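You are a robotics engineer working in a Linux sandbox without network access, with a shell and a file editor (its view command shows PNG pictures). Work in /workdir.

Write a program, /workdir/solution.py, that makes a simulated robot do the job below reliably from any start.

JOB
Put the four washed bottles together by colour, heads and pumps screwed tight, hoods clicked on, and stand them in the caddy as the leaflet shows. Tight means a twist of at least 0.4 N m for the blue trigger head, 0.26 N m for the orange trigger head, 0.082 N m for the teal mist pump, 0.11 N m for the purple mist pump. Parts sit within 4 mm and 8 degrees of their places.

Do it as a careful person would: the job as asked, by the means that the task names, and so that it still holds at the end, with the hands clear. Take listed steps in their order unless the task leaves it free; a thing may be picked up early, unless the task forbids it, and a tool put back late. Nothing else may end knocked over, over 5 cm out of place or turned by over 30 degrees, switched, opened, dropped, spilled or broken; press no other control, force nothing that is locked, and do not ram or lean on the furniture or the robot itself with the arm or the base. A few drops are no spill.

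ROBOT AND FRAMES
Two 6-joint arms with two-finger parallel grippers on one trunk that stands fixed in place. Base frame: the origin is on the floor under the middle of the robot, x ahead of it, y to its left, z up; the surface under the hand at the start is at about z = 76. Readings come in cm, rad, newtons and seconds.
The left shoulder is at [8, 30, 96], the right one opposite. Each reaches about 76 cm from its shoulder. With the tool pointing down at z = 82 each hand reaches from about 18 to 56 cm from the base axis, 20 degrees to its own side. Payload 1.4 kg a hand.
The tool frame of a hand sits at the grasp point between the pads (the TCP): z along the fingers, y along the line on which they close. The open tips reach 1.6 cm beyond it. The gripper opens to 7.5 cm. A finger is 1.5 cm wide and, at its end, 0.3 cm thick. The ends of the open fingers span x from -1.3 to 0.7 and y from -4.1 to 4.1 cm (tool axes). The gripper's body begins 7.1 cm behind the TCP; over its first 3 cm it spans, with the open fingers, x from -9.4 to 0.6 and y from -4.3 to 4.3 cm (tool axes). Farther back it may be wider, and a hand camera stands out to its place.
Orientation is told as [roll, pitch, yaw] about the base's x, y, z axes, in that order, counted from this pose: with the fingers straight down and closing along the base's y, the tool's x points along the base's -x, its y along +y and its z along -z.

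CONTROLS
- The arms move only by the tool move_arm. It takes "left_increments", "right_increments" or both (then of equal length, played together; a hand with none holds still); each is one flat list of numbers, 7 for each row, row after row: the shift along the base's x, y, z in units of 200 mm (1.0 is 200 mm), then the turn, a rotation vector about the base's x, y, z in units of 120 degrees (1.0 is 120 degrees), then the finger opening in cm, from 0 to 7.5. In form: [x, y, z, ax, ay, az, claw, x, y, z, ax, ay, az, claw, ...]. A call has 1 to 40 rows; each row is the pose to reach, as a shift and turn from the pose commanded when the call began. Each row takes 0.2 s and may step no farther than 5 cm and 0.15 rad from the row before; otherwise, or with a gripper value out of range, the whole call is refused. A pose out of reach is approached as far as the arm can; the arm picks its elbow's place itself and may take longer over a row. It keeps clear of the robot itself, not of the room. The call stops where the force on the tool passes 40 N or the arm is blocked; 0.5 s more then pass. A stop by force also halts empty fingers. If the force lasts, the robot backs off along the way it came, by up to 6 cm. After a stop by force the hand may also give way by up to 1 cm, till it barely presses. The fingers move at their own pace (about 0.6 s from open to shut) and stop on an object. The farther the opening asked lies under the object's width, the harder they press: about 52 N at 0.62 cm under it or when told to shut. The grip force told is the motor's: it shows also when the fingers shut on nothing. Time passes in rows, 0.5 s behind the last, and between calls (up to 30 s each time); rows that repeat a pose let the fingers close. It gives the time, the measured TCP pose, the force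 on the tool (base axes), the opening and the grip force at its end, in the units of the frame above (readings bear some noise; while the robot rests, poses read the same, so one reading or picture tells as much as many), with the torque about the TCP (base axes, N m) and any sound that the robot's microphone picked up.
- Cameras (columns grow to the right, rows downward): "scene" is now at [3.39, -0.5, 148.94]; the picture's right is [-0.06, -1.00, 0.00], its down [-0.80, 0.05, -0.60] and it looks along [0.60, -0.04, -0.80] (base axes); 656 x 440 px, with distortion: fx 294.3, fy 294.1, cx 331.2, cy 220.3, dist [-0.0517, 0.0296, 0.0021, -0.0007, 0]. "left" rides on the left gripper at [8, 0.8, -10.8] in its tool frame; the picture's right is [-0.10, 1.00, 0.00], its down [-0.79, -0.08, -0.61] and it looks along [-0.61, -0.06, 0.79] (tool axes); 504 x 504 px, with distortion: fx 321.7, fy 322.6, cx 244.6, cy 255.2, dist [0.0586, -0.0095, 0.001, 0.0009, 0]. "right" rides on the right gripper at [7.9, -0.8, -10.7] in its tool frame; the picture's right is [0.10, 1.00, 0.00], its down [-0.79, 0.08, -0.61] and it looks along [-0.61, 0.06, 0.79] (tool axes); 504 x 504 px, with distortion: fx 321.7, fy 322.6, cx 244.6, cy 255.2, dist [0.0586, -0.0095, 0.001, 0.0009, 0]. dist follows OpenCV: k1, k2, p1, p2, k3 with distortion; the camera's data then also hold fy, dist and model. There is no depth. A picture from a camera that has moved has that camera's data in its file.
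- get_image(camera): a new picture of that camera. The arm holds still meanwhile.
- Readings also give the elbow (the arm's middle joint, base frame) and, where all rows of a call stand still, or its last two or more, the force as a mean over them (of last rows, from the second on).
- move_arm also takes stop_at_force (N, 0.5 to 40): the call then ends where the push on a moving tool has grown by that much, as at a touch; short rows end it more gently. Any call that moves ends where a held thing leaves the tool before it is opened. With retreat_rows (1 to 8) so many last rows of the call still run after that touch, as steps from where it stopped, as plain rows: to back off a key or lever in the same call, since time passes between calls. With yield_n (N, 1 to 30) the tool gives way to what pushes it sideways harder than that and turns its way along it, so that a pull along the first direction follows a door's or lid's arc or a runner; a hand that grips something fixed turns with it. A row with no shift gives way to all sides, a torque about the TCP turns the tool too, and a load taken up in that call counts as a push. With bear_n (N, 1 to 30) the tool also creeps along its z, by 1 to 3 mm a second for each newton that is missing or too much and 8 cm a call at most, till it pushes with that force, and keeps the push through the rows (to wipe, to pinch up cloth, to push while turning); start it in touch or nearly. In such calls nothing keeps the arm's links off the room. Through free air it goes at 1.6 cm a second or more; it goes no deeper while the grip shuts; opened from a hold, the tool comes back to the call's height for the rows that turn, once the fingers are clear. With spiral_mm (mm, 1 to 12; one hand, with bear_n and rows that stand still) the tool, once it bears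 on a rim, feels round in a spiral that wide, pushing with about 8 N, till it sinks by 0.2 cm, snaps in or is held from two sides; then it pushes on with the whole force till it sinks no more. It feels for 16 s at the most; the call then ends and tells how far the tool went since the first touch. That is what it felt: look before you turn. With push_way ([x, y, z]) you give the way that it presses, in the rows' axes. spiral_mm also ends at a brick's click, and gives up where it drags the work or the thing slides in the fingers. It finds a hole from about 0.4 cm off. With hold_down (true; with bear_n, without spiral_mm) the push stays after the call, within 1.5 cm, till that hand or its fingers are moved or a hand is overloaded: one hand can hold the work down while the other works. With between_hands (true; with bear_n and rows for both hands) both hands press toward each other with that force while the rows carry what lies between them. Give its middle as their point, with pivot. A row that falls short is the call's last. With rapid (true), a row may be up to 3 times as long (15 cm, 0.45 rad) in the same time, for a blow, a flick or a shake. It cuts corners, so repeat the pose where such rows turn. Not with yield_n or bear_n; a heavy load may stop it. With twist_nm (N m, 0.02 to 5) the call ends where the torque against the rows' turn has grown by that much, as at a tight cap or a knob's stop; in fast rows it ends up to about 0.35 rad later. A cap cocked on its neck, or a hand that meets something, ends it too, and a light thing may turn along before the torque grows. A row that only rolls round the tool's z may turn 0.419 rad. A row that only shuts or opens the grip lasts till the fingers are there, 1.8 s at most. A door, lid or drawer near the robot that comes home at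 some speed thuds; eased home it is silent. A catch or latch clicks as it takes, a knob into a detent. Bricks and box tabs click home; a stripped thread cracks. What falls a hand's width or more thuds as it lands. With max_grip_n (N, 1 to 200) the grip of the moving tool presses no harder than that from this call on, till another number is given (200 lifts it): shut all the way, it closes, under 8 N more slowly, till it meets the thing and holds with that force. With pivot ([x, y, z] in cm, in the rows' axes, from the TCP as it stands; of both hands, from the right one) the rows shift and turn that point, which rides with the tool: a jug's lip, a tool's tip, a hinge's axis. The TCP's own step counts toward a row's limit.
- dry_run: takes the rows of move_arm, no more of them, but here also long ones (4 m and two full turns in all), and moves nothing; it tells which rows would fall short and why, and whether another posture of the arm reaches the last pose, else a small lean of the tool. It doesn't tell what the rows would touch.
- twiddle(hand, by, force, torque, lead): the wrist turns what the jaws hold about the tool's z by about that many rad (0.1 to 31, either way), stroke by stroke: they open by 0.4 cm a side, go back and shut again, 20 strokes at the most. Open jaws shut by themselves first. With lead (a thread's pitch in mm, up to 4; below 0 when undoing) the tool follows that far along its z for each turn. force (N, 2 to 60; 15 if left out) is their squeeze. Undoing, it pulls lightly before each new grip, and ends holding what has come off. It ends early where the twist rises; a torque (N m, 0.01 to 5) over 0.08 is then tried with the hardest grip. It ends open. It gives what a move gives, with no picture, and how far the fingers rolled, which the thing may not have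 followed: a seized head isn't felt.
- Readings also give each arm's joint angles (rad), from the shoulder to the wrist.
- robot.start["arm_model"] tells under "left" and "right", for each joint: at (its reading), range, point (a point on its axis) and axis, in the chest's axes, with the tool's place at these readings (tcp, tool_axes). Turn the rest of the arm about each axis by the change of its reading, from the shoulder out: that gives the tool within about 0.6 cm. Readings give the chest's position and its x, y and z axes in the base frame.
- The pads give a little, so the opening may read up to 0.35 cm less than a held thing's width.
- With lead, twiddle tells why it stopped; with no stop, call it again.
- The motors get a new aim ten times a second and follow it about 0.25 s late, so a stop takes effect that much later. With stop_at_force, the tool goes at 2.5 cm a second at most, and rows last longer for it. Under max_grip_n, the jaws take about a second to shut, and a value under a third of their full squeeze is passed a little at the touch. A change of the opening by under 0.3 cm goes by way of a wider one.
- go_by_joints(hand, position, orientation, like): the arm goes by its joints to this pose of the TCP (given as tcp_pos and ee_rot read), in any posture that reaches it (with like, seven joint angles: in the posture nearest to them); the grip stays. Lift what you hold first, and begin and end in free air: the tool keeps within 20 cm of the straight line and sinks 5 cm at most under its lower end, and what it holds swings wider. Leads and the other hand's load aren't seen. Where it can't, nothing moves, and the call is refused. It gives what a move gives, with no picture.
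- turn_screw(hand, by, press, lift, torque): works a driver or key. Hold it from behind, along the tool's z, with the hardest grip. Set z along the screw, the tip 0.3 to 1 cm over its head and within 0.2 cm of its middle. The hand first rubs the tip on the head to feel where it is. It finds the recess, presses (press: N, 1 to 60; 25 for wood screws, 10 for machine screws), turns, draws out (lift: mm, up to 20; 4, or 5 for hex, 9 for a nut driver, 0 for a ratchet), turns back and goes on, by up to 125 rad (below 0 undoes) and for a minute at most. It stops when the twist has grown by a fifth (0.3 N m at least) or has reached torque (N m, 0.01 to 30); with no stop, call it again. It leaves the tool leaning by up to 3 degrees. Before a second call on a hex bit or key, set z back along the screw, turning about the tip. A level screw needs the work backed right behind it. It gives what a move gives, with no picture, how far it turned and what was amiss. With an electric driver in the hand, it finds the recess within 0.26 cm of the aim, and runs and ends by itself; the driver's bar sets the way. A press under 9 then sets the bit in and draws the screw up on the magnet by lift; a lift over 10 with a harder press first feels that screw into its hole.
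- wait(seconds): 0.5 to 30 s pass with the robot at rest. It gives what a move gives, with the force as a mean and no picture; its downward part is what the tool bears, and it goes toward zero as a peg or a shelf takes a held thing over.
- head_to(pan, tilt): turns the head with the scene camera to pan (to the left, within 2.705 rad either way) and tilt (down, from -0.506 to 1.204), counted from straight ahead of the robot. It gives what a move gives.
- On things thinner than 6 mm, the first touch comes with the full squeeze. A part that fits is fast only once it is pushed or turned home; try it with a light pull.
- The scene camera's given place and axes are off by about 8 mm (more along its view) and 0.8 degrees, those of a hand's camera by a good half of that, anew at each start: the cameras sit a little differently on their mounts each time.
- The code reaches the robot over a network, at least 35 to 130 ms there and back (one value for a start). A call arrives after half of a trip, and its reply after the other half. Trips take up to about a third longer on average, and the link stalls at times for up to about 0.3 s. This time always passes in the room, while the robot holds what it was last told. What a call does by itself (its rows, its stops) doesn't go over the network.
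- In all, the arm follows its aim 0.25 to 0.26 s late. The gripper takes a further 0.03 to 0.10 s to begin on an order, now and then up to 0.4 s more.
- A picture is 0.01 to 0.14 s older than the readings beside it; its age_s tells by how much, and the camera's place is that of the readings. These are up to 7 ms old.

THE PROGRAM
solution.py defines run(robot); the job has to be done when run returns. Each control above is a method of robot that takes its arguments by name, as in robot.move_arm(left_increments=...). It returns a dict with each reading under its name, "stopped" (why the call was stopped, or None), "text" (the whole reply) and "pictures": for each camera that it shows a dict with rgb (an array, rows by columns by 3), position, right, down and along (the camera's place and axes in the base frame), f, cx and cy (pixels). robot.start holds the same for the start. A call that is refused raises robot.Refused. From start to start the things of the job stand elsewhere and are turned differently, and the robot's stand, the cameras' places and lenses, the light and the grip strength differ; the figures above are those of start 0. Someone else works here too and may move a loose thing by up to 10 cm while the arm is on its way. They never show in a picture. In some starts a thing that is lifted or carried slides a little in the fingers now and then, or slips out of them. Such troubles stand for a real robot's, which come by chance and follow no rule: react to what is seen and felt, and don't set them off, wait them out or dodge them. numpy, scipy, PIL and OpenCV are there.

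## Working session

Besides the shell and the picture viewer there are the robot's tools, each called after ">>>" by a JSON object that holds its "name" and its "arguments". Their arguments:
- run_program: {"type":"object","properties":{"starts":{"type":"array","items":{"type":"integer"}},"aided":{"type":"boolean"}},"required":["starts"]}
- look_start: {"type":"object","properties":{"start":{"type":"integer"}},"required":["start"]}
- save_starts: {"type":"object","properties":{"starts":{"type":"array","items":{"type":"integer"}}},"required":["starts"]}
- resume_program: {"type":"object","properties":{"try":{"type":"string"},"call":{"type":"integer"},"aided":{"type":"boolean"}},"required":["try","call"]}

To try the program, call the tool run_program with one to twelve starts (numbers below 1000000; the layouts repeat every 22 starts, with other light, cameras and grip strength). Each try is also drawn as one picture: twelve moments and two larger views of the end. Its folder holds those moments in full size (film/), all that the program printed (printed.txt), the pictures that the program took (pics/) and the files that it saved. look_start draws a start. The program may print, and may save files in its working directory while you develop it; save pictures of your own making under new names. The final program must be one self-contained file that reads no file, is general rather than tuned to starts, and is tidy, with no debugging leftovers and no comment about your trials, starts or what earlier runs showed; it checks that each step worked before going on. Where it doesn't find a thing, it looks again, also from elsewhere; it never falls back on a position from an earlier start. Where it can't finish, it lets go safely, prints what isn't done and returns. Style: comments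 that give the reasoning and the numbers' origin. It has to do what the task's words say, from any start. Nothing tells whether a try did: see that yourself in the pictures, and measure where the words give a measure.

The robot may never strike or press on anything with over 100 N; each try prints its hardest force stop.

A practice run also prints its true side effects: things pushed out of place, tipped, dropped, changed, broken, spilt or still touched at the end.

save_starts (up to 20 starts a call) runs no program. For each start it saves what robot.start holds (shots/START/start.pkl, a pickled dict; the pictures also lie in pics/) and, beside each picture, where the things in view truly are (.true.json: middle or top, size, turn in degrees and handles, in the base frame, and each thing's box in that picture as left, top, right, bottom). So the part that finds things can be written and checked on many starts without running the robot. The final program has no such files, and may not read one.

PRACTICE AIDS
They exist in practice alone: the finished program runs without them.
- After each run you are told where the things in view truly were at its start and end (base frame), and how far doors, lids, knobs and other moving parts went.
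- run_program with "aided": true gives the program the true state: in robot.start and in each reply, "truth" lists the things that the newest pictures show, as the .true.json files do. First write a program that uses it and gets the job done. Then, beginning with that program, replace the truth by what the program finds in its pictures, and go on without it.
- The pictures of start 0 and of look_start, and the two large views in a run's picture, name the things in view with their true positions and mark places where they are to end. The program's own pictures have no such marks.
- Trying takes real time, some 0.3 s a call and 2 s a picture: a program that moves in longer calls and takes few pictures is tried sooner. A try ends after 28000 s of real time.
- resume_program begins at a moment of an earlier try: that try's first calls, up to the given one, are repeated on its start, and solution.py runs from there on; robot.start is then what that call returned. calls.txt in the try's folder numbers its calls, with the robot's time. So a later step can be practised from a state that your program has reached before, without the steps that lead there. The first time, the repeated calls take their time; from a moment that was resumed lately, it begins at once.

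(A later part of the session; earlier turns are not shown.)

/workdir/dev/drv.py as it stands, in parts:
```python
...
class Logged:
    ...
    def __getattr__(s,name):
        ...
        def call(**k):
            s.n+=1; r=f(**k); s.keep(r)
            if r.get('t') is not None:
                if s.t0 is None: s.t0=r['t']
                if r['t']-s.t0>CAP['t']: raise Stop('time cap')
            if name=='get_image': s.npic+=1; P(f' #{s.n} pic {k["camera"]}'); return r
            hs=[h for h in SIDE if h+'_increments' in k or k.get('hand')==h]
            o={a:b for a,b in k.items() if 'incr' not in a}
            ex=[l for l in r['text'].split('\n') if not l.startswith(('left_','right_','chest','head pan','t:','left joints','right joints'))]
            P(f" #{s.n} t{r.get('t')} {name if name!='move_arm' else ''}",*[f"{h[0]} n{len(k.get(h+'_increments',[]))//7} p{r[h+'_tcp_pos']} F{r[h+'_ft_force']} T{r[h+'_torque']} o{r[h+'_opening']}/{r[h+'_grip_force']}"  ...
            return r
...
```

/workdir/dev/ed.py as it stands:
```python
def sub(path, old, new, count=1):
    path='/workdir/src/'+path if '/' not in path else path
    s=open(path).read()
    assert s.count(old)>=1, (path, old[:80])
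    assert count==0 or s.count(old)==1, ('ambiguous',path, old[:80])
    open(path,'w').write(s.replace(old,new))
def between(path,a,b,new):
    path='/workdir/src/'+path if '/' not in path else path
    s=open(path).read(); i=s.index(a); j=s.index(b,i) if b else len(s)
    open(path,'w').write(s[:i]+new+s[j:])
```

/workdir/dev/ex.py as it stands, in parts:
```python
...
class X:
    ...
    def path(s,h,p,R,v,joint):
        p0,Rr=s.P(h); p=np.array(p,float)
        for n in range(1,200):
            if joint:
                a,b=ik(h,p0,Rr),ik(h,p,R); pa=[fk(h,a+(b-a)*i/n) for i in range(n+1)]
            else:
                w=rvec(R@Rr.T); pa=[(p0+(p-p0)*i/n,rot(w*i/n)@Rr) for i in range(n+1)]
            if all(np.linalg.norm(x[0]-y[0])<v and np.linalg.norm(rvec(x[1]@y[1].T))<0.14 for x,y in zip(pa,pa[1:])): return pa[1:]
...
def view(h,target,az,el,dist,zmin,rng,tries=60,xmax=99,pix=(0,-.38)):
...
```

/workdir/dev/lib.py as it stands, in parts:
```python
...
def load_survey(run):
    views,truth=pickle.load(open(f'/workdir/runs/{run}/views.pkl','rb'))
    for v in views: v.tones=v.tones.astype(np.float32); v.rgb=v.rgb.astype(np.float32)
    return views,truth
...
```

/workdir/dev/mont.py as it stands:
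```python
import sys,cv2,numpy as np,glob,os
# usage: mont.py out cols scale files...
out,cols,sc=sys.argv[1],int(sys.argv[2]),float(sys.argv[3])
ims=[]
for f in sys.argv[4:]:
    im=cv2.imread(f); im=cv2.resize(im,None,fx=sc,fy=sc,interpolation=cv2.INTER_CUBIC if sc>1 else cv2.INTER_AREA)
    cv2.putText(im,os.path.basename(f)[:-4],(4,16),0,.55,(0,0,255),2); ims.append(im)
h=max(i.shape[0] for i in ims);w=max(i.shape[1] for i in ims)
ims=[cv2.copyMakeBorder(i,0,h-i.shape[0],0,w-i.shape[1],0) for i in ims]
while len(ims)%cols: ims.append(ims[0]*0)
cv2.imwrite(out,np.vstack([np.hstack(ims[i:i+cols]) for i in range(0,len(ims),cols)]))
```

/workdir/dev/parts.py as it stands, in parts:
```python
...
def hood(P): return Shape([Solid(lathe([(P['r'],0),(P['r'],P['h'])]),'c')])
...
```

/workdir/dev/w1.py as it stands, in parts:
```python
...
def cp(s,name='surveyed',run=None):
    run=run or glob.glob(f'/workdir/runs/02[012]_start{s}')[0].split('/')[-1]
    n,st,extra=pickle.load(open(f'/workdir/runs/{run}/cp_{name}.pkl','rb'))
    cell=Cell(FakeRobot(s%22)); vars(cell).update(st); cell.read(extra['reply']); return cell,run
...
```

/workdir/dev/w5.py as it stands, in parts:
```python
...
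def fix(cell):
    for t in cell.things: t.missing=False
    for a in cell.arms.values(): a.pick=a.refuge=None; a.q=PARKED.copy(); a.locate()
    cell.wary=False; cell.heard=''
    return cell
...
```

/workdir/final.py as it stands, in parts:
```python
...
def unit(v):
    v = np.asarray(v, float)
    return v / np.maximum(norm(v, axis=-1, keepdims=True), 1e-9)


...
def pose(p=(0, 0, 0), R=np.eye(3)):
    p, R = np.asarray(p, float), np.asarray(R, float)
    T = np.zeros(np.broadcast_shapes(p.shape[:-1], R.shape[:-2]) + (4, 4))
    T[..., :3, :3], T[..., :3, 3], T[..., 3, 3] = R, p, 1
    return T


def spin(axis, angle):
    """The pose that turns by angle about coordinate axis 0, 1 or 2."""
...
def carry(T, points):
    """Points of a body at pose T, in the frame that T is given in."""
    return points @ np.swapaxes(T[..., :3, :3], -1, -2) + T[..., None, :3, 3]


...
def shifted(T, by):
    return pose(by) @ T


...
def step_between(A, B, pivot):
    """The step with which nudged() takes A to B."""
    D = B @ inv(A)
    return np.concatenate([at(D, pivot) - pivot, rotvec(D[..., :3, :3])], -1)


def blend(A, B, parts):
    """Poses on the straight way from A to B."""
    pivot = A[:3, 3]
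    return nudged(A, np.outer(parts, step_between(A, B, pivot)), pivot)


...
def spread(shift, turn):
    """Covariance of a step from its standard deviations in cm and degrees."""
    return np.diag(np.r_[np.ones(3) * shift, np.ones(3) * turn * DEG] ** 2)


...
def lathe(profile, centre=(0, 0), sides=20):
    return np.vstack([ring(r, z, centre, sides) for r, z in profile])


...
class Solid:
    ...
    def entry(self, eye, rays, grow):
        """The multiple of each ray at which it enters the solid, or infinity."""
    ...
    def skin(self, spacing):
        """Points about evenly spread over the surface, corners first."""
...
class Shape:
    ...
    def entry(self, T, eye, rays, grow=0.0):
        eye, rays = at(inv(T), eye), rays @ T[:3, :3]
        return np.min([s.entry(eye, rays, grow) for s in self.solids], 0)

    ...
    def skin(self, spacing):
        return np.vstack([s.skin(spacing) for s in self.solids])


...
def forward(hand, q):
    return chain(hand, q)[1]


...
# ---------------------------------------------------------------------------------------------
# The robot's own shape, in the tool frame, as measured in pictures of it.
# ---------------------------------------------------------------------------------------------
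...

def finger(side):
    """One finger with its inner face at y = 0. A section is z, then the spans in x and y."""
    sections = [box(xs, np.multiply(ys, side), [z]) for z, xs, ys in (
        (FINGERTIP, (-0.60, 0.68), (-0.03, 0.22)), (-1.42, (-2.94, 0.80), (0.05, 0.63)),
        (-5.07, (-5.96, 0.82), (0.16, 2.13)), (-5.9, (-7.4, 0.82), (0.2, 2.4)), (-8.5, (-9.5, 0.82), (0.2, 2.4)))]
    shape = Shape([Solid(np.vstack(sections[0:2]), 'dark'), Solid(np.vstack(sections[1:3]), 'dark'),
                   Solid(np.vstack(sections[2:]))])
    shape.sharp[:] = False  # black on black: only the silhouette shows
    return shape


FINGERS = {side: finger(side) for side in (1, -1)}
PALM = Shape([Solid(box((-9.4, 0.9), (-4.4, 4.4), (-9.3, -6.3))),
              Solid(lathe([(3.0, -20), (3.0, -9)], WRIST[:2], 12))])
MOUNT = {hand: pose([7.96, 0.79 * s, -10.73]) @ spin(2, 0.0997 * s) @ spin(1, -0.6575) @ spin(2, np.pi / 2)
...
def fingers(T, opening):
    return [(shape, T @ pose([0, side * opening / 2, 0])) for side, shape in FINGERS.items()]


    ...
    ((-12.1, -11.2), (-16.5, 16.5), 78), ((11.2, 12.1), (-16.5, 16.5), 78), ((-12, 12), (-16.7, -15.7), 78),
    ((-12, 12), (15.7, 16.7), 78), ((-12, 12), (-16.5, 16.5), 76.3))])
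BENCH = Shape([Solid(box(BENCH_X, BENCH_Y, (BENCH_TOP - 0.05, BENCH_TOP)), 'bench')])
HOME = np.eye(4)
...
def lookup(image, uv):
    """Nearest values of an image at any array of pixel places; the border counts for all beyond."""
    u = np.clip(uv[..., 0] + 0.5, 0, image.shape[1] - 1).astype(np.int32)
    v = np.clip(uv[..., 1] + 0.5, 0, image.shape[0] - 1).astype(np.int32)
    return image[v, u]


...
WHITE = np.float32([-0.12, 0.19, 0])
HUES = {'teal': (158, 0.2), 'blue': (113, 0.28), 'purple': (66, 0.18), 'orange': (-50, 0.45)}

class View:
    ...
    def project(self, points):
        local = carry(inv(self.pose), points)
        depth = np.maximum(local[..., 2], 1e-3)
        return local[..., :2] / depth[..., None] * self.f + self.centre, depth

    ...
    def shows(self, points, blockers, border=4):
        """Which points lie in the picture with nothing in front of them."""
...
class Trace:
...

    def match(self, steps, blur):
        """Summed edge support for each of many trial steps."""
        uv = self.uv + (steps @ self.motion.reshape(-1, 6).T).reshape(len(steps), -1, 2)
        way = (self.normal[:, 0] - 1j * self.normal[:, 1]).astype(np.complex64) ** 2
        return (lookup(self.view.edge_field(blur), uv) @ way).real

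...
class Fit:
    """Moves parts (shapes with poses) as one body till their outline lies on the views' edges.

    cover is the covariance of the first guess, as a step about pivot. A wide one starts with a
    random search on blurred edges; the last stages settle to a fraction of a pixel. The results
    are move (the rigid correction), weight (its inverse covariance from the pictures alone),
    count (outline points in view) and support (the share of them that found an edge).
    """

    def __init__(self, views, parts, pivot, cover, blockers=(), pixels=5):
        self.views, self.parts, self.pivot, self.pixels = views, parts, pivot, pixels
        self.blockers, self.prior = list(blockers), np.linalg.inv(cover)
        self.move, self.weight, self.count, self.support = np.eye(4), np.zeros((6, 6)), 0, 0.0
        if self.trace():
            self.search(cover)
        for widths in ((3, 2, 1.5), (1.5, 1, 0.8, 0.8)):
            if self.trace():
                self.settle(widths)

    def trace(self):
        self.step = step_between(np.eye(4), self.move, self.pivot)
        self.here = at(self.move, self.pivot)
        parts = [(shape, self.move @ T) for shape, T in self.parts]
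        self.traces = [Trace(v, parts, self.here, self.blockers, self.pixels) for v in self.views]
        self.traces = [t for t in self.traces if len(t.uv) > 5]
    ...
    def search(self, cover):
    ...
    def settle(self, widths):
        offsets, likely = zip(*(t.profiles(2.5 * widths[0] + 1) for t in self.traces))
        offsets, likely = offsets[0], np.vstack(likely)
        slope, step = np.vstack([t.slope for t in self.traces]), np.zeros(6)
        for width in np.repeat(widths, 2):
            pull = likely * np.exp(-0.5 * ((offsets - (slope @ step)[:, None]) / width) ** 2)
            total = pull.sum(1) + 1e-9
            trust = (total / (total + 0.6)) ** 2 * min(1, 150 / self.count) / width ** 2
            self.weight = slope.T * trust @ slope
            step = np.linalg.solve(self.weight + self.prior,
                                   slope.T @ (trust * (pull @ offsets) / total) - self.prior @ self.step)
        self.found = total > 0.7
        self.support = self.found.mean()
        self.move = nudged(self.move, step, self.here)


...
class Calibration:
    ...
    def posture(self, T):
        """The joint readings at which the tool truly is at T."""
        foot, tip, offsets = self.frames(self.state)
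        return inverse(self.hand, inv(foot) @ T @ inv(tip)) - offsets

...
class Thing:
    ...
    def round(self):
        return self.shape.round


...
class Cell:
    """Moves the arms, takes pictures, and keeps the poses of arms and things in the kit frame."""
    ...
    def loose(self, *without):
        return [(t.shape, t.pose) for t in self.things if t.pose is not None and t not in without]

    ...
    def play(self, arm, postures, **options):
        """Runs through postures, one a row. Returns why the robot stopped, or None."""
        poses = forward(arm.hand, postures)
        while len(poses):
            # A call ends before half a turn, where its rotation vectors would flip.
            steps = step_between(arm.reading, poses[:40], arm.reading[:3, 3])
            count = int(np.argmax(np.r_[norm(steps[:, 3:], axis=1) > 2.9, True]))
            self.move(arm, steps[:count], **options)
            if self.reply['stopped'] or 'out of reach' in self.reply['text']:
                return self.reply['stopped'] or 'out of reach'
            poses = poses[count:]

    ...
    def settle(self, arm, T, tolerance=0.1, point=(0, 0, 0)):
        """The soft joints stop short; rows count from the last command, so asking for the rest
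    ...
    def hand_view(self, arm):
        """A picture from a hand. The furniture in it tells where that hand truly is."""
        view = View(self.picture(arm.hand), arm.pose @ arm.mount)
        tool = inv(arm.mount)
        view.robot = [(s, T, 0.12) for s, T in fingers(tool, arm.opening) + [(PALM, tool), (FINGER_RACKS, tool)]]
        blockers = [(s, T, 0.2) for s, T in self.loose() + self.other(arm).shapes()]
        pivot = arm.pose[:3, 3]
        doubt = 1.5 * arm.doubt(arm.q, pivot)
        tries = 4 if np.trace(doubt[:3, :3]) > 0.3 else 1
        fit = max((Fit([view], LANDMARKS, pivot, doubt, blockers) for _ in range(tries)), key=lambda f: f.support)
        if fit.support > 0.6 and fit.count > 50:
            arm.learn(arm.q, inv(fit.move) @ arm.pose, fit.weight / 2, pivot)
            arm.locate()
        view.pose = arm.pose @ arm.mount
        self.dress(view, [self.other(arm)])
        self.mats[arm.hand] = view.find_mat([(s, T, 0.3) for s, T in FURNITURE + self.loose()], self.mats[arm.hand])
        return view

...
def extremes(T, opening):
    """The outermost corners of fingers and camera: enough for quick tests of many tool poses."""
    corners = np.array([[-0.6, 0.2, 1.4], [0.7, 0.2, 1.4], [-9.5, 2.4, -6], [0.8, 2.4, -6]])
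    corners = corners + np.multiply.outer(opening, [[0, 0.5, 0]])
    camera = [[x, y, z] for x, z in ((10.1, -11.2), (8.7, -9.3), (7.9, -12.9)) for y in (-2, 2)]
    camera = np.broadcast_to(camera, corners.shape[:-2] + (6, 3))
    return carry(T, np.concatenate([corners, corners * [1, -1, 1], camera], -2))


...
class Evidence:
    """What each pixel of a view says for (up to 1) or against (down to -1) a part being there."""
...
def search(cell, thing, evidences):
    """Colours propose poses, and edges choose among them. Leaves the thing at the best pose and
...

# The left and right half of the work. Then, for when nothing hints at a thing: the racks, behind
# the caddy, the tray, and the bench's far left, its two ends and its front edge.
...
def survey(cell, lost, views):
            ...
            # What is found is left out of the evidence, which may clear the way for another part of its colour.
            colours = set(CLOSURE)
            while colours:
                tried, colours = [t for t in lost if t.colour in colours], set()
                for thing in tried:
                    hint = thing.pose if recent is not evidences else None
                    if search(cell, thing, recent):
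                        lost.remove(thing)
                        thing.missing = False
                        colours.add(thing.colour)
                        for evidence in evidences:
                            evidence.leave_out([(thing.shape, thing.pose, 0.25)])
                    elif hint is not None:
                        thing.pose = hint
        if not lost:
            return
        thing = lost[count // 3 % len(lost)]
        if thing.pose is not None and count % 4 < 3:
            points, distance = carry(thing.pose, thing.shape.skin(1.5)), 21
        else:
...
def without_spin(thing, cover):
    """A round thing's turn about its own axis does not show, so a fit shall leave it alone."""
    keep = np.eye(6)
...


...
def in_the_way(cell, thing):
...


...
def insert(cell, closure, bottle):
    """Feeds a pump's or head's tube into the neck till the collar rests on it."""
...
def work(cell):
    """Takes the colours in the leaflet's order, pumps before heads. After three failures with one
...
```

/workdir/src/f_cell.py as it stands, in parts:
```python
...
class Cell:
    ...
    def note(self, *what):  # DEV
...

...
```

```bash
cd /workdir/dev; cat > /tmp/t.py <<'E'
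import sys; sys.path.insert(0,'/workdir/dev')
from w1 import *
cell,_=cp(26,'f4','024_start26'); a=cell.arms['right']
print(cell.reply['text'][-900:]); print(a.q, step_between(a.reading,forward('right',a.q),a.reading[:3,3]), a.posture(a.pose)-a.q)
print(a.posture(blend(a.pose,shifted(a.pose,3*UP),np.linspace(0,1,4))))
E
python /tmp/t.py; grep -n "^35[2-5] " ../runs/024_start26/calls.txt
```

```text
t: 608.7
left_tcp_pos: [25.93, 54.54, 107.93]
left_ee_rot: [-0.01, -0.637, 0.904]
left_ft_force: [0.9, 0.8, 0.0]
left_torque: [-0.01, -0.04, 0.01]
left_opening: 4.39
left_grip_force: 0.1
left_joint angles: [-0.894, -0.194, 0.0, 1.682, 1.016, 1.566, 0.009]
left_elbow: [4.11, 27.6, 121.91]
right_tcp_pos: [35.55, -22.06, 85.81]
right_ee_rot: [-0.054, -0.021, -1.208]
right_ft_force: [1.5, 0.2, 14.2]
right_torque: [-0.09, -0.02, 0.03]
right_opening: 2.3
right_grip_force: 50.0
right_joint angles: [0.14, 0.307, 0.0, 1.969, 0.916, 1.602, 1.347]
right_elbow: [15.9, -28.59, 121.21]
right joints allow a turn about the tool's z of: [0.524, -3.665]
chest position: [-0.02, 0.01, 96.01]
chest axes: [[1.0, 0.0, 0.0002], [0.0, 1.0, -0.0001], [-0.0002, 0.0001, 1.0]]
head pan, tilt: [-0.087, 0.911]
[0.14 0.31 1.97 0.92 1.6  1.35] [-0.04 -0.   -0.05  0.    0.    0.  ] [-0.  0. -0.  0.  0. -0.]
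[[0.14 0.31 1.97 0.92 1.6  1.35]
 [0.14 0.29 1.95 0.95 1.6  1.35]
 [0.14 0.28 1.92 0.99 1.6  1.35]
 [0.14 0.26 1.9  1.03 1.6  1.35]]
352:352 603.0 s move_arm
353:353 608.7 s move_arm
354:354 608.9 s get_image
355:355 614.7 s move_arm
```

```bash
cd /workdir; grep -h -o "heard: [a-z, ]*" runs/*/log.txt | sort | uniq -c; grep -l "pop" runs/*/log.txt; grep -h -A1 "heard: snap" runs/*/log.txt | cut -c1-170; ls runs/024_start42/pics | tail -4; grep -h " o0\.[0-9]*/[3-5]" runs/*/log.txt | grep -o " o0\.[0-9]*/[0-9]*" | cut -d/ -f1 | sort | uniq -c
```

```text
      1 heard: pop
     11 heard: snap
      2 heard: thud
      3 heard: thud, thud
runs/024_start42/log.txt
 #134 t216.3  r n3 p[35.43, -22.96, 87.9] F[-0.7, -1.6, 7.8] T[-0.05, -0.04, 0.0] o2.08/60.2 {'bear_n': 10, 'push_way': [0, 0, -1]} ['heard: snap'] 
hood z [0.01 0.18 8.76]
--
 #103 t192.2  r n4 p[35.53, -4.22, 87.83] F[1.3, 0.6, 13.2] T[-0.11, 0.08, 0.04] o2.09/49.8 {'bear_n': 12, 'push_way': [0, 0, -1]} ['heard: snap'] 
 #104 t193.6  r n1 p[35.44, -4.26, 87.84] F[-0.9, -0.1, -0.4] T[0.02, 0.01, 0.02] o4.39/0.0 {'max_grip_n': 200}  
--
 #473 t790.8  r n4 p[34.93, -8.06, 87.7] F[0.2, 1.3, 12.6] T[-0.02, 0.2, -0.01] o2.09/50.1 {'bear_n': 12, 'push_way': [0, 0, -1]} ['heard: snap'] 
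 #474 t791.7  r n1 p[34.88, -8.04, 87.27] F[0.0, 0.3, 2.4] T[-0.04, 0.03, -0.04] o3.56/0.1 {'max_grip_n': 200}  
--
 #922 t1535.4  r n4 p[41.55, -17.06, 87.22] F[1.5, 1.3, 12.1] T[0.07, 0.11, 0.01] o2.09/53.6 {'bear_n': 12, 'push_way': [0, 0, -1]} ['heard: snap'] 
 #923 t1537.2  r n1 p[41.43, -17.1, 87.37] F[0.6, 0.5, -0.5] T[-0.01, 0.02, 0.06] o3.06/0.0 {'max_grip_n': 200}  
--
 #424 t748.9  r n4 p[35.07, -26.06, 87.55] F[2.7, -0.4, 14.5] T[-0.08, -0.06, -0.03] o2.07/49.8 {'bear_n': 12, 'push_way': [0, 0, -1]} ['heard: snap'] 
 #425 t750.0  r n1 p[35.23, -25.99, 87.24] F[-0.8, 0.0, 1.9] T[0.02, 0.05, 0.04] o4.39/0.0 {'max_grip_n': 200}  
--
 #127 t232.7  r n4 p[32.34, -30.12, 87.57] F[2.1, 0.2, 12.9] T[0.12, -0.02, 0.0] o2.07/51.6 {'bear_n': 12, 'push_way': [0, 0, -1]} ['heard: snap'] 
 #128 t234.5  r n1 p[32.35, -30.11, 87.69] F[-0.2, -0.4, 0.4] T[0.01, 0.02, 0.0] o4.37/0.1 {'max_grip_n': 200}  
--
 #367 t622.3  r n4 p[30.96, -35.19, 87.73] F[0.8, 1.2, 11.4] T[-0.05, -0.1, -0.01] o2.11/52.0 {'bear_n': 12, 'push_way': [0, 0, -1]} ['heard: snap', 'stops so far: 1, the
 #368 t624.1  r n1 p[31.0, -35.21, 87.86] F[-0.6, -0.2, -0.5] T[0.03, -0.02, -0.02] o4.41/0.1 {'max_grip_n': 200} ['stops so far: 1, the hardest at 40 N'] 
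--
 #119 t219.6  r n4 p[37.97, -9.53, 87.63] F[3.4, 1.6, 13.1] T[-0.03, 0.02, 0.0] o2.08/50.5 {'bear_n': 12, 'push_way': [0, 0, -1]} ['heard: snap'] 
 #120 t221.4  r n1 p[38.0, -9.49, 87.83] F[0.2, -0.1, 0.2] T[0.02, 0.03, 0.0] o3.58/0.1 {'max_grip_n': 200}  
--
 #283 t507.5  r n4 p[35.23, -21.25, 87.68] F[2.7, 0.6, 11.6] T[-0.01, -0.02, 0.02] o2.08/49.9 {'bear_n': 12, 'push_way': [0, 0, -1]} ['heard: snap'] 
 #284 t509.3  r n1 p[35.3, -21.25, 87.84] F[-0.6, 0.7, 1.0] T[0.01, -0.04, 0.0] o4.38/0.0 {'max_grip_n': 200}  
--
 #177 t323.6  r n4 p[40.57, -21.95, 87.57] F[-0.4, -0.1, 8.1] T[0.02, 0.16, -0.01] o2.08/53.9 {'bear_n': 12, 'push_way': [0, 0, -1]} ['heard: snap'] 
 #178 t325.4  r n1 p[40.57, -22.06, 87.73] F[0.1, 0.7, 0.0] T[-0.01, 0.0, -0.01] o4.39/0.1 {'max_grip_n': 200}  
--
 #367 t648.2  r n4 p[40.02, -21.62, 87.11] F[-1.9, 0.0, 10.4] T[0.08, 0.0, -0.03] o2.05/54.4 {'bear_n': 12, 'push_way': [0, 0, -1]} ['heard: snap'] 
 #368 t650.0  r n1 p[40.01, -21.67, 87.34] F[0.3, 0.7, 0.0] T[0.03, 0.0, -0.03] o3.56/0.1 {'max_grip_n': 200} ['heard: pop'] 
896_right.json
896_right.png
898_right.json
898_right.png
    313  o0.0
     10  o0.23
```

```bash
cd /workdir; R=runs/024_start42; python dev/mont.py v/a.png 2 1 $R/fits/079.jpg $R/fits/040.jpg; python - <<'E'
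import cv2
a=cv2.imread('/workdir/v/a.png'); print(a.shape); cv2.imwrite('/workdir/v/a.png',cv2.resize(a,None,fx=.9,fy=.9))
E
```

```text
(400, 1600, 3)
```

View /workdir/v/a.png

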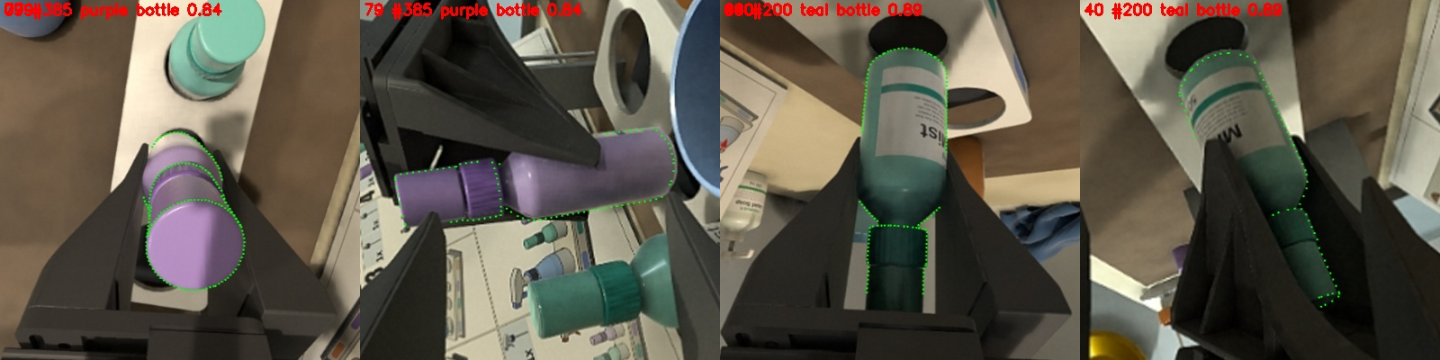

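```bash
cd /workdir; cat dev/ed.py
python - <<'E'
import sys; sys.path.insert(0,'/workdir/dev')
from ed import *
between('c_models',"def finger(side):","FINGERS = {",'''def finger(side):
    """One finger with its inner face at y = 0. A section is z, then the spans in x and y. The first
    three are as the cameras show it; by touch, its root is bulkier."""
    sections = [box(xs, np.multiply(ys, side), [z]) for z, xs, ys in (
        (FINGERTIP, (-0.60, 0.68), (-0.03, 0.22)), (-1.42, (-2.94, 0.80), (0.05, 0.63)),
        (-5.07, (-5.96, 0.82), (0.16, 2.13)), (-3.2, (-4.45, 0.75), (0.3, 1.3)),
        (-5.5, (-9.0, 0.75), (0.3, 2.3)), (-8.5, (-9.4, 0.75), (0.3, 2.4)))]
    shape = Shape([Solid(np.vstack(sections[0:2]), 'dark'), Solid(np.vstack(sections[1:3]), 'dark'),
                   Solid(np.vstack(sections[3:]))])
    shape.sharp[:] = False  # black on black: only the silhouette shows
    return shape


''')
sub('c_models',"Solid(box((-9.4, 0.9), (-4.4, 4.4), (-9.3, -6.3)))","Solid(box((-9.4, 0.85), (-4.3, 4.3), (-9.3, -5.5)))")
sub('c_models',"as measured in pictures of it.","as measured in pictures and by touch.")
sub('c_models',"""((-12, 12), (-16.5, 16.5), 76.3))])""","""((-12, 12), (-16.5, 16.5), 76.3))]
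             + [Solid(box((10.5 * i, 11.6 * i), (15.0 * j, 16.1 * j), (BENCH_TOP, 78))) for i in (-1, 1) for j in (-1, 1)])""")
sub('g_plan',"""    corners = np.array([[-0.6, 0.2, 1.4], [0.7, 0.2, 1.4], [-9.5, 2.4, -6], [0.8, 2.4, -6]])
    corners = corners + np.multiply.outer(opening, [[0, 0.5, 0]])
""","""    corners = np.array([[-0.6, 0.2, 1.4], [0.7, 0.2, 1.4], [-9.6, 2.5, -5.3], [1.0, 2.5, -5.3]])
    corners = corners + np.multiply.outer(opening, [[0, 0.5, 0]])
    corners[..., 2:, 1] = np.maximum(corners[..., 2:, 1], 4.5)  # the palm
""")
sub('f_cell',"fingers(tool, arm.opening) + [(PALM, tool), (FINGER_RACKS, tool)]]","fingers(tool, arm.opening) + [(FINGER_RACKS, tool)]]")
# support counts only edges that have to show
sub('d_view',"    def match(self, steps, blur):",'''    def firm(self, shapes):
        """Which points have unlike paints on their two sides, so that an edge has to show there."""
        found, rays = self.paints != 'crease', self.view.rays(self.uv + 3 * self.normal)
        for shape, T in shapes:
            eye = at(inv(T), self.view.pose[:3, 3])
            for solid in shape.solids:
                i = np.flatnonzero(found & np.isin(self.paints, PALE if solid.paint in PALE else solid.paint))
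                if len(i):
                    found[i] = solid.entry(eye, rays[i] @ T[:3, :3], 0) == np.inf
        return found

    def match(self, steps, blur):''')
sub('d_view',"HUES = {","PALE = ('white', 'tube', 'grey', 'tray')\nHUES = {")
sub('d_view',"""                self.settle(widths)

    def trace""","""                self.settle(widths)
        if self.count > 10:
            shapes = [(s, self.move @ T) for s, T in parts] + [b[:2] for b in self.blockers] + [(TRAY_RIM, TRAY_POSE)]
            firm = np.concatenate([t.firm(shapes) for t in self.traces])
            self.support = np.average(self.found, weights=0.1 + firm)

    def trace""")
sub('d_view',"        self.support = self.found.mean()\n","")
sub('d_view',"count (outline points in view) and support (the share of them that found an edge).","count (outline points in view) and support (the share of them that found an edge, of those\n    where one has to show).")
# rows count from the last command
sub('f_cell',"""        poses = forward(arm.hand, postures)
        while len(poses):
            # A call ends before half a turn, where its rotation vectors would flip.
            steps = step_between(arm.reading, poses[:40], arm.reading[:3, 3])
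""","""        last, poses = arm.reading, forward(arm.hand, postures)
        while len(poses):
            # A call ends before half a turn, where its rotation vectors would flip.
            steps = step_between(last, poses[:40], last[:3, 3])
""")
sub('f_cell',"            poses = poses[count:]","            last, poses = poses[count - 1], poses[count:]")
E
sed -i 's/s.n+=1; r=f(\*\*k); s.keep(r)/r=f(**k); s.n+=1; s.keep(r)/' dev/drv.py; cat dev/u4.py dev/u5.py | head -40; ls runs/020_start4/
```

```text
def sub(path, old, new, count=1):
    path='/workdir/src/'+path if '/' not in path else path
    s=open(path).read()
    assert s.count(old)>=1, (path, old[:80])
    assert count==0 or s.count(old)==1, ('ambiguous',path, old[:80])
    open(path,'w').write(s.replace(old,new))
def between(path,a,b,new):
    path='/workdir/src/'+path if '/' not in path else path
    s=open(path).read(); i=s.index(a); j=s.index(b,i) if b else len(s)
    open(path,'w').write(s[:i]+new+s[j:])
from lib import *
# crops round a kit point: run,x,y,z,size,indices
ims=[]
for run,p,size,ks in eval(sys.argv[1]):
    views,_=load_survey(run)
    for k in ks:
        if k>=len(views): continue
        v=views[k]; uv,d=v.project(np.array([p],float)); w=v.f/d[0]*size
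        if d[0]<3 or (uv<0).any() or (uv>v.size).any(): continue
        sc=250/w; ims.append(label(overlay(v,[],sc,(uv[0,0]-w/2,uv[0,1]-w/2,w,w)),f'{run[9:]} {k}'))
grid(ims[:32],8,'../v/a.png')
from lib import *
ims=[]
for run,c,kind,ks in eval(sys.argv[1]):
    s=int(run.split('start')[1]); views,_=load_survey(run); cell=fake_cell(s); th=getthing(cell,c,kind); th.pose=None
    for k in ks:
        v=views[k]; e=Evidence(v,cell.loose(th)); search(cell,th,[e])
        f=Fit([v],[(th.shape,th.pose)],th.middle,spread(.1,2),[(a,b,.03) for a,b in FURNITURE+cell.loose(th)],3); t=f.traces[0]
        uv,d=v.project(at(th.pose,(th.shape.low+th.shape.high)/2)[None]); w=v.f/d[0]*18; sc=480/w; o=uv[0]-w/2
        a=overlay(v,[],sc,(*o,w,w)); m=e.map(c)
        for u,ok in zip(t.uv,f.found): cv2.circle(a,tuple(((u+.5-o)*sc).astype(int)),1,(0,255,0) if ok else (0,0,255),-1)
        b=(np.dstack([m[...,0].clip(0,1)*255,m[...,1].clip(0,1)*255,(-m[...,1]).clip(0,1)*80])*(m[...,2:]>0)).astype(np.uint8)
        b=overlay(v,[],sc,(*o,w,w),im=cv2.resize(b,None,fx=sc,fy=sc))
        print(k,f.support,f.found[t.paints!='crease'].mean(),weigh([e],th,th.pose))
        ims+=[a,b]
grid(ims,4,'../v/a.png')
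calls.txt
cp_surveyed.pkl
film
film.png
log.txt
pics
printed.txt
solution.py
views.pklTraceback (most recent call last):
  File "<stdin>", line 3, in <module>
  File "/workdir/dev/ed.py", line 9, in between
    s=open(path).read(); i=s.index(a); j=s.index(b,i) if b else len(s)
      ~~~~^^^^^^
FileNotFoundError: [Errno 2] No such file or directory: '/workdir/src/c_models'
```

```bash
cd /workdir; sed -i "s|'/workdir/src/'+path if|'/workdir/src/'+path.removesuffix('.py')+'.py' if|" dev/ed.py
cat > dev/e.sh <<'E'
#!/bin/bash
# edit script from stdin, kept in /tmp/last_edit.py
(echo "import sys; sys.path.insert(0,'/workdir/dev')"; echo "from ed import *"; cat) > /tmp/last_edit.py
rm -rf /tmp/src_bak; cp -r /workdir/src /tmp/src_bak
python /tmp/last_edit.py || { cp /tmp/src_bak/*.py /workdir/src/; echo "EDIT ROLLED BACK"; }
E
chmod +x dev/e.sh; dev/e.sh <<'E'
between('c_models',"def finger(side):","FINGERS = {",'''def finger(side):
    """One finger with its inner face at y = 0. A section is z, then the spans in x and y. The first
    three are as the cameras show it; by touch, its root is bulkier."""
    sections = [box(xs, np.multiply(ys, side), [z]) for z, xs, ys in (
        (FINGERTIP, (-0.60, 0.68), (-0.03, 0.22)), (-1.42, (-2.94, 0.80), (0.05, 0.63)),
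        (-5.07, (-5.96, 0.82), (0.16, 2.13)), (-3.2, (-4.45, 0.75), (0.3, 1.3)),
        (-5.5, (-9.0, 0.75), (0.3, 2.3)), (-8.5, (-9.4, 0.75), (0.3, 2.4)))]
    shape = Shape([Solid(np.vstack(sections[0:2]), 'dark'), Solid(np.vstack(sections[1:3]), 'dark'),
                   Solid(np.vstack(sections[3:]))])
    shape.sharp[:] = False  # black on black: only the silhouette shows
    return shape


''')
sub('c_models',"Solid(box((-9.4, 0.9), (-4.4, 4.4), (-9.3, -6.3)))","Solid(box((-9.4, 0.85), (-4.3, 4.3), (-9.3, -5.5)))")
sub('c_models',"as measured in pictures of it.","as measured in pictures and by touch.")
sub('c_models',"""((-12, 12), (-16.5, 16.5), 76.3))])""","""((-12, 12), (-16.5, 16.5), 76.3))]
             + [Solid(box((10.5 * i, 11.6 * i), (15.0 * j, 16.1 * j), (BENCH_TOP, 78))) for i in (-1, 1) for j in (-1, 1)])""")
sub('g_plan',"""    corners = np.array([[-0.6, 0.2, 1.4], [0.7, 0.2, 1.4], [-9.5, 2.4, -6], [0.8, 2.4, -6]])
    corners = corners + np.multiply.outer(opening, [[0, 0.5, 0]])
""","""    corners = np.array([[-0.6, 0.2, 1.4], [0.7, 0.2, 1.4], [-9.2, 2.4, -5.4], [0.9, 2.4, -5.4]])
    corners = corners + np.multiply.outer(opening, [[0, 0.5, 0]])
    corners[..., 2:, 1] = np.maximum(corners[..., 2:, 1], 4.4)  # the palm
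""")
sub('f_cell',"fingers(tool, arm.opening) + [(PALM, tool), (FINGER_RACKS, tool)]]","fingers(tool, arm.opening) + [(FINGER_RACKS, tool)]]")
sub('d_view',"    def match(self, steps, blur):",'''    def firm(self, shapes):
        """Which points have unlike paints on their two sides, so that an edge has to show there."""
        found, rays = self.paints != 'crease', self.view.rays(self.uv + 3 * self.normal)
        for shape, T in shapes:
            eye = at(inv(T), self.view.pose[:3, 3])
            for solid in shape.solids:
                i = np.flatnonzero(found & np.isin(self.paints, PALE if solid.paint in PALE else solid.paint))
                if len(i):
                    found[i] = solid.entry(eye, rays[i] @ T[:3, :3], 0) == np.inf
        return found

    def match(self, steps, blur):''')
sub('d_view',"HUES = {","PALE = ('white', 'tube', 'grey', 'tray')\nHUES = {")
sub('d_view',"""                self.settle(widths)

    def trace""","""                self.settle(widths)
        if self.count > 10:
            shapes = [(s, self.move @ T) for s, T in parts] + [b[:2] for b in self.blockers] + [(TRAY_RIM, TRAY_POSE)]
            firm = np.concatenate([t.firm(shapes) for t in self.traces])
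            self.support = np.average(self.found, weights=0.1 + firm)

    def trace""")
sub('d_view',"        self.support = self.found.mean()\n","")
sub('d_view',"count (outline points in view) and support (the share of them that found an edge).","count (outline points in view) and support (the share of them that found an edge, of those\n    where one has to show).")
sub('f_cell',"""        poses = forward(arm.hand, postures)
        while len(poses):
            # A call ends before half a turn, where its rotation vectors would flip.
            steps = step_between(arm.reading, poses[:40], arm.reading[:3, 3])
""","""        last, poses = arm.reading, forward(arm.hand, postures)
        while len(poses):
            # A call ends before half a turn, where its rotation vectors would flip.
            steps = step_between(last, poses[:40], last[:3, 3])
""")
sub('f_cell',"            poses = poses[count:]","            last, poses = poses[count - 1], poses[count:]")
E
cat dev/u3.py; cat dev/u2.py
```

```text
from lib import *
ims=[]
for run in sys.argv[1:]:
    s=int(run.split('start')[1]); views,_=load_survey(run); cell=fake_cell(s)
    for v in views:
        t=Trace(v,LANDMARKS,np.zeros(3),[(a,b,.2) for a,b in cell.loose()],5); off,lk=t.profiles(1.5); sup=(lk.max(1)>.3).mean()
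        f=Fit([v],LANDMARKS,v.pose[:3,3],spread(.5,1),[(a,b,.2) for a,b in cell.loose()])
        print(run,v.pose[:3,3],'sup %.2f n%d refit %.2f'%(sup,len(t.uv),f.support),at(f.move,[0,0,78])-[0,0,78])
        im=overlay(v,LANDMARKS+cell.loose()); ims.append(im[:440,:504])
grid(ims[:6],3,'../v/a.png')
from lib import *
Cell.note=lambda s,w,*a: print('   ',*a) if w=='text' else None
run=sys.argv[1]; s=int(run.split('start')[1]); views,_=load_survey(run); cell=fake_cell(s)
th=getthing(cell,sys.argv[2],sys.argv[3]); th.pose=None
for ks in eval(sys.argv[4]):
    t0=time.time(); ev=[Evidence(views[k],cell.loose(th)) for k in ks]; ok=search(cell,th,ev); print(ks,ok,None if th.pose is None else (th.pose[:3,3],th.pose[:3,2],th.pose[:3,0]),'%.1f'%(time.time()-t0))
```

```bash
cd /workdir/dev; cat > x1.py <<'E'
# support of right poses, and best score when the thing is hidden (false positives)
from w5 import *
import resource
sc=[]
Cell.note=lambda s,w,*a: sc.append(a[-1]) if w=='text' and a[1]=='search' else None
for s in map(int,sys.argv[1:]):
    cell,run=cp(s); fix(cell); views,_=load_survey(run); views=views[:5]; out=[]; t0=time.time()
    for t in cell.things:
        true=t.pose
        f=Fit(views,[(t.shape,true)],t.middle,without_spin(t,spread(.2,3)),in_the_way(cell,t),3)
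        ev=[Evidence(v,cell.loose()) for v in views[1:]]
        search(cell,t,ev); w=sc[-1][0] if len(sc[-1]) else 0; t.pose=true
        out.append(f"{t.colour[0]}{t.kinds[0][:2]} {f.support:.2f}/{w:.2f}")
    print(s,*out,f'{time.time()-t0:.0f}s',resource.getrusage(0).ru_maxrss//1024,flush=True)
E
(python x1.py 0 1 2 3 4 5 6 7 8 9 10 > /tmp/a.txt 2>&1 &); python x1.py 11 12 13 14 16 17 18 19 20 21 > /tmp/b.txt 2>&1; sleep 15; cat /tmp/a.txt /tmp/b.txt
```

```text
0 tbo 0.99/0.00 tpu 0.96/-0.10 tho 1.00/-0.10 pbo 0.97/0.00 ppu 0.95/0.00 pho 1.00/0.00 bbo 0.97/0.00 bhe 0.95/0.00 obo 0.97/0.00 ohe 0.92/0.00 10s 280
1 tbo 0.99/0.00 tpu 0.91/0.00 tho 1.00/0.00 pbo 0.96/0.00 ppu 0.91/0.00 pho 1.00/0.00 bbo 0.99/0.00 bhe 0.94/0.00 obo 0.91/-0.10 ohe 0.92/-0.10 6s 280
2 tbo 0.92/0.00 tpu 0.96/0.00 tho 0.99/0.00 pbo 0.89/0.00 ppu 0.96/0.00 pho 1.00/0.00 bbo 0.98/0.00 bhe 0.94/0.00 obo 0.85/0.00 ohe 0.87/0.00 5s 280
3 tbo 0.99/0.00 tpu 0.97/0.00 tho 1.00/0.00 pbo 0.98/0.00 ppu 0.97/-0.06 pho 1.00/-0.10 bbo 0.94/0.00 bhe 0.95/0.00 obo 0.95/0.00 ohe 0.98/0.00 7s 282
4 tbo 0.99/0.00 tpu 0.95/-0.10 tho 0.98/0.00 pbo 0.91/0.00 ppu 0.95/0.00 pho 1.00/0.00 bbo 0.99/0.00 bhe 0.98/0.00 obo 0.97/0.00 ohe 0.98/0.00 7s 294
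5 tbo 0.98/0.00 tpu 0.96/0.00 tho 1.00/0.00 pbo 0.96/0.00 ppu 0.95/0.00 pho 1.00/0.00 bbo 0.95/0.00 bhe 0.99/0.00 obo 0.93/0.00 ohe 0.98/0.00 5s 294
6 tbo 0.99/0.00 tpu 0.96/-0.10 tho 1.00/0.00 pbo 0.96/0.00 ppu 0.89/0.00 pho 0.98/0.00 bbo 0.95/0.00 bhe 0.96/0.00 obo 0.89/0.00 ohe 0.96/0.00 8s 294
7 tbo 1.00/0.00 tpu 0.93/0.00 tho 1.00/0.00 pbo 0.98/0.00 ppu 0.97/0.00 pho 1.00/0.00 bbo 0.93/0.00 bhe 0.96/0.00 obo 0.94/-0.06 ohe 0.97/-0.06 7s 301
8 tbo 0.96/0.00 tpu 0.97/-0.04 tho 1.00/0.00 pbo 0.97/0.00 ppu 0.97/0.00 pho 1.00/0.00 bbo 1.00/0.00 bhe 0.95/0.00 obo 0.95/0.00 ohe 0.95/0.00 7s 301
9 tbo 0.94/0.00 tpu 0.95/0.00 tho 1.00/0.00 pbo 0.86/0.00 ppu 0.93/0.00 pho 1.00/0.00 bbo 0.97/0.00 bhe 0.97/-0.04 obo 0.86/0.00 ohe 0.94/0.00 8s 301
10 tbo 0.91/0.00 tpu 0.94/0.00 tho 0.99/0.00 pbo 0.97/0.00 ppu 0.97/0.00 pho 1.00/0.00 bbo 0.96/0.00 bhe 0.93/0.00 obo 0.96/0.00 ohe 0.94/0.00 5s 301
11 tbo 0.96/0.00 tpu 0.97/0.00 tho 1.00/0.00 pbo 0.90/0.00 ppu 0.95/0.00 pho 1.00/0.00 bbo 0.96/0.00 bhe 0.94/0.00 obo 0.83/0.00 ohe 0.95/0.00 7s 222
12 tbo 0.98/0.00 tpu 0.93/0.00 tho 1.00/0.00 pbo 0.93/0.00 ppu 0.91/0.00 pho 0.99/0.00 bbo 0.94/0.00 bhe 0.97/0.00 obo 0.97/0.00 ohe 0.96/-0.06 9s 284
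13 tbo 0.95/0.00 tpu 0.94/0.00 tho 0.96/0.00 pbo 0.96/0.00 ppu 0.92/0.00 pho 1.00/0.00 bbo 0.97/0.00 bhe 0.95/0.00 obo 0.87/-0.04 ohe 0.80/0.00 8s 285
14 tbo 0.95/0.00 tpu 0.95/0.00 tho 1.00/0.00 pbo 0.99/0.00 ppu 0.91/0.00 pho 1.00/0.00 bbo 0.99/0.00 bhe 0.96/0.00 obo 0.89/0.00 ohe 0.97/0.00 6s 285
16 tbo 0.95/0.00 tpu 0.94/0.00 tho 1.00/0.00 pbo 0.95/0.00 ppu 0.92/0.00 pho 1.00/0.00 bbo 0.96/0.00 bhe 0.94/0.00 obo 0.94/0.00 ohe 0.92/0.00 5s 285
17 tbo 0.99/0.00 tpu 0.91/0.00 tho 1.00/0.00 pbo 0.95/0.00 ppu 0.94/0.00 pho 0.97/0.00 bbo 0.95/0.00 bhe 0.96/0.00 obo 0.93/0.00 ohe 0.96/0.00 5s 291
18 tbo 0.98/0.00 tpu 0.95/0.00 tho 1.00/0.00 pbo 0.92/0.00 ppu 0.97/0.00 pho 1.00/0.00 bbo 1.00/0.00 bhe 0.95/0.00 obo 0.91/0.00 ohe 0.94/0.00 5s 291
19 tbo 0.97/-0.04 tpu 0.96/-0.01 tho 0.99/0.00 pbo 0.91/0.00 ppu 0.96/0.00 pho 0.92/0.00 bbo 0.97/0.00 bhe 0.93/0.00 obo 0.97/0.00 ohe 0.98/0.00 8s 291
20 tbo 0.96/0.00 tpu 0.94/0.00 tho 1.00/0.00 pbo 0.91/0.00 ppu 0.92/0.00 pho 0.97/0.00 bbo 0.98/0.00 bhe 0.97/0.00 obo 0.93/0.00 ohe 0.86/0.00 6s 294
21 tbo 0.96/0.00 tpu 0.93/-0.04 tho 1.00/-0.04 pbo 0.90/0.00 ppu 0.90/0.00 pho 1.00/0.00 bbo 0.94/0.00 bhe 0.98/0.00 obo 0.95/0.00 ohe 0.98/0.00 9s 301
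```

```bash
cd /workdir; for r in 26 31; do grep "hood n" runs/024_start$r/log.txt | awk -v r=$r '{match($0,/ax\[[^]]*\]/); a=substr($0,RSTART+3,RLENGTH-4); split(a,v," "); if (v[3]<0.5) print r,$1,$5,a,$NF}' | awk 'NR%4==1'; done | tr '\n' ';'; python - <<'E'
import re,cv2,numpy as np
ims=[]
for r in (26,31):
    L=[l for l in open(f'/workdir/runs/024_start{r}/log.txt') if re.match(r'  fit\d+ \w+ hood',l) and float(re.search(r'ax\[([^]]*)\]',l).group(1).split()[2])<.5]
    for l in L[::max(1,len(L)//12)]:
        k=int(re.match(r'  fit(\d+)',l).group(1)); im=cv2.imread(f'/workdir/runs/024_start{r}/fits/{k:03d}.jpg')
        if im is not None: ims+=[cv2.resize(im[:,j:j+400],(170,170)) for j in range(0,im.shape[1],400)]
ims=ims[:32]; ims+=[ims[0]*0]*(-len(ims)%8)
cv2.imwrite('/workdir/v/a.png',np.vstack([np.hstack(ims[i:i+8]) for i in range(0,len(ims),8)]))
E
```

```text
26 fit27 sup1.00  0.99 -0.09  0.04 tilt90;26 fit31 sup0.97  0.05  1.   -0.03 tilt87;26 fit35 sup0.94  0.08  1.   -0.03 tilt90;26 fit39 sup0.99  0.2   0.98 -0.02 tilt90;26 fit43 sup0.98 -0.58  0.82 -0.01 tilt91;26 fit47 sup1.00 -0.58  0.81 -0.06 tilt90;31 fit59 sup0.90 -1.    0.08 -0.   tilt90;31 fit63 sup0.91 -0.36  0.93 -0.03 tilt91;31 fit67 sup0.96 -0.35  0.94 -0.01 tilt90;31 fit71 sup1.00 -0.18  0.98 -0.01 tilt90;
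```

View /workdir/v/a.png

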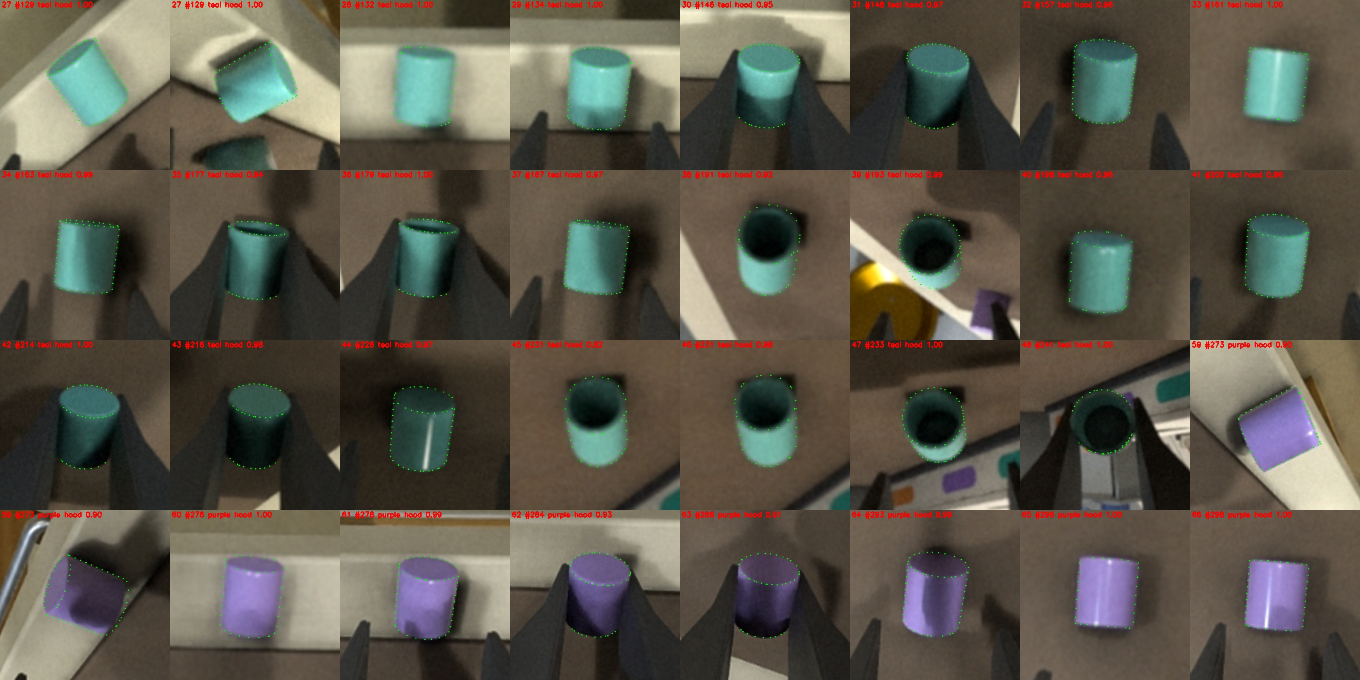

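```bash
cd /workdir; dev/e.sh <<'E'
sub('g_sight',"""# The left and right half of the work.""",'''def set_right_way_round(cell, hood, views):
    """A hood's outline is the same either way round. But the darkest part of its open end has about
    a fifth of the hood's full brightness, that of its closed end more than half."""
    height, votes = hood.shape.high[2], 0
    for view, way in itertools.product(views, (-1, 1)):
        facing = way * hood.pose[:3, 2] @ unit(view.pose[:3, 3] - hood.middle)
        end = carry(hood.pose, lathe([(radius, height * (0.5 + 0.52 * way)) for radius in (0.25, 0.5, 0.75)]))
        end = end[view.shows(end, [(s, T, 0.2) for s, T in FURNITURE + cell.loose(hood) + [(TRAY, TRAY_POSE)]])]
        if facing > 0.35 and len(end) > 40:
            dark, full = (np.percentile(lookup(view.rgb, view.project(points)[0]).max(1), share)
                          for points, share in ((end, 20), (carry(hood.pose, 0.9 * hood.shape.skin(0.4)), 85)))
            cell.note('text', 'END', hood, way, facing, dark / full)
            votes += way * facing * np.clip(dark / full - 0.42, -0.2, 0.2)
    if votes < 0:
        hood.pose = hood.pose @ pose(height * UP) @ spin(0, np.pi)


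# The left and right half of the work.''')
sub('g_sight',"""                        thing.missing = False
""","""                        thing.missing = False
                        if thing.kinds == ('hood',):
                            set_right_way_round(cell, thing, [e.view for e in recent])
""")
E
cd dev; cat > /tmp/t.py <<'E'
import sys; sys.path.insert(0,'/workdir/dev')
from w5 import *
R=[]
Cell.note=lambda s,w,*a: R.append((S,a[1].standing,*a[2:])) if a[0]=='END' else None
for S in range(22):
    if S==15: continue
    cell,run=cp(S); views,_=load_survey(run)
    for t in cell.things:
        if t.kinds==('hood',): set_right_way_round(cell,t,views)
R=np.array(R,float); st=R[R[:,1]==1]; print(len(st),np.sort(st[:,4])[:12],np.median(st[:,4])); print(R[R[:,1]==0])
E
python /tmp/t.py
```

```text
129 [0.8  0.89 0.9  0.92 0.92 0.92 0.93 0.94 0.94 0.94 0.94 0.95] 0.9900990128517151
[[ 9.    0.   -1.    0.4   0.61]]
```

```bash
cd /workdir; cat dev/leaf.py | head -20; ls v/ | head -30
```

```text
from lib import *
best=None
for s in (3,9,16,17,2,18):
    run=glob.glob(f'/workdir/runs/02[012]_start{s}')[0].split('/')[-1]
    views,_=load_survey(run)
    for v in views:
        c=np.array([22,-15,90.]); uv,d=v.project(c[None])
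        cs=np.array([[14.3,6,76.7],[14.3,-36,76.7],[29.3,6,102.7],[29.3,-36,102.7]]); u,_=v.project(cs)
        inside=((u>0)&(u<v.size)).all(1).sum()
        sc=v.f/d[0]*inside**2
        if best is None or sc>best[0]: best=sc,v,s
_,v,s=best; print(s)
im=ortho(v,HOME,[29.3,6.1,102.7],[0,-1,0],unit([-15,0,-26]),42.2,30,24)
cv2.imwrite('/workdir/v/a.png',np.clip(im[...,::-1]*1.2,0,255).astype(np.uint8))
a.png
b.png
m0.png
m1.png
m2.png
m3.png
```

```bash
cd /workdir/dev; python leaf.py
```

```text
18
```

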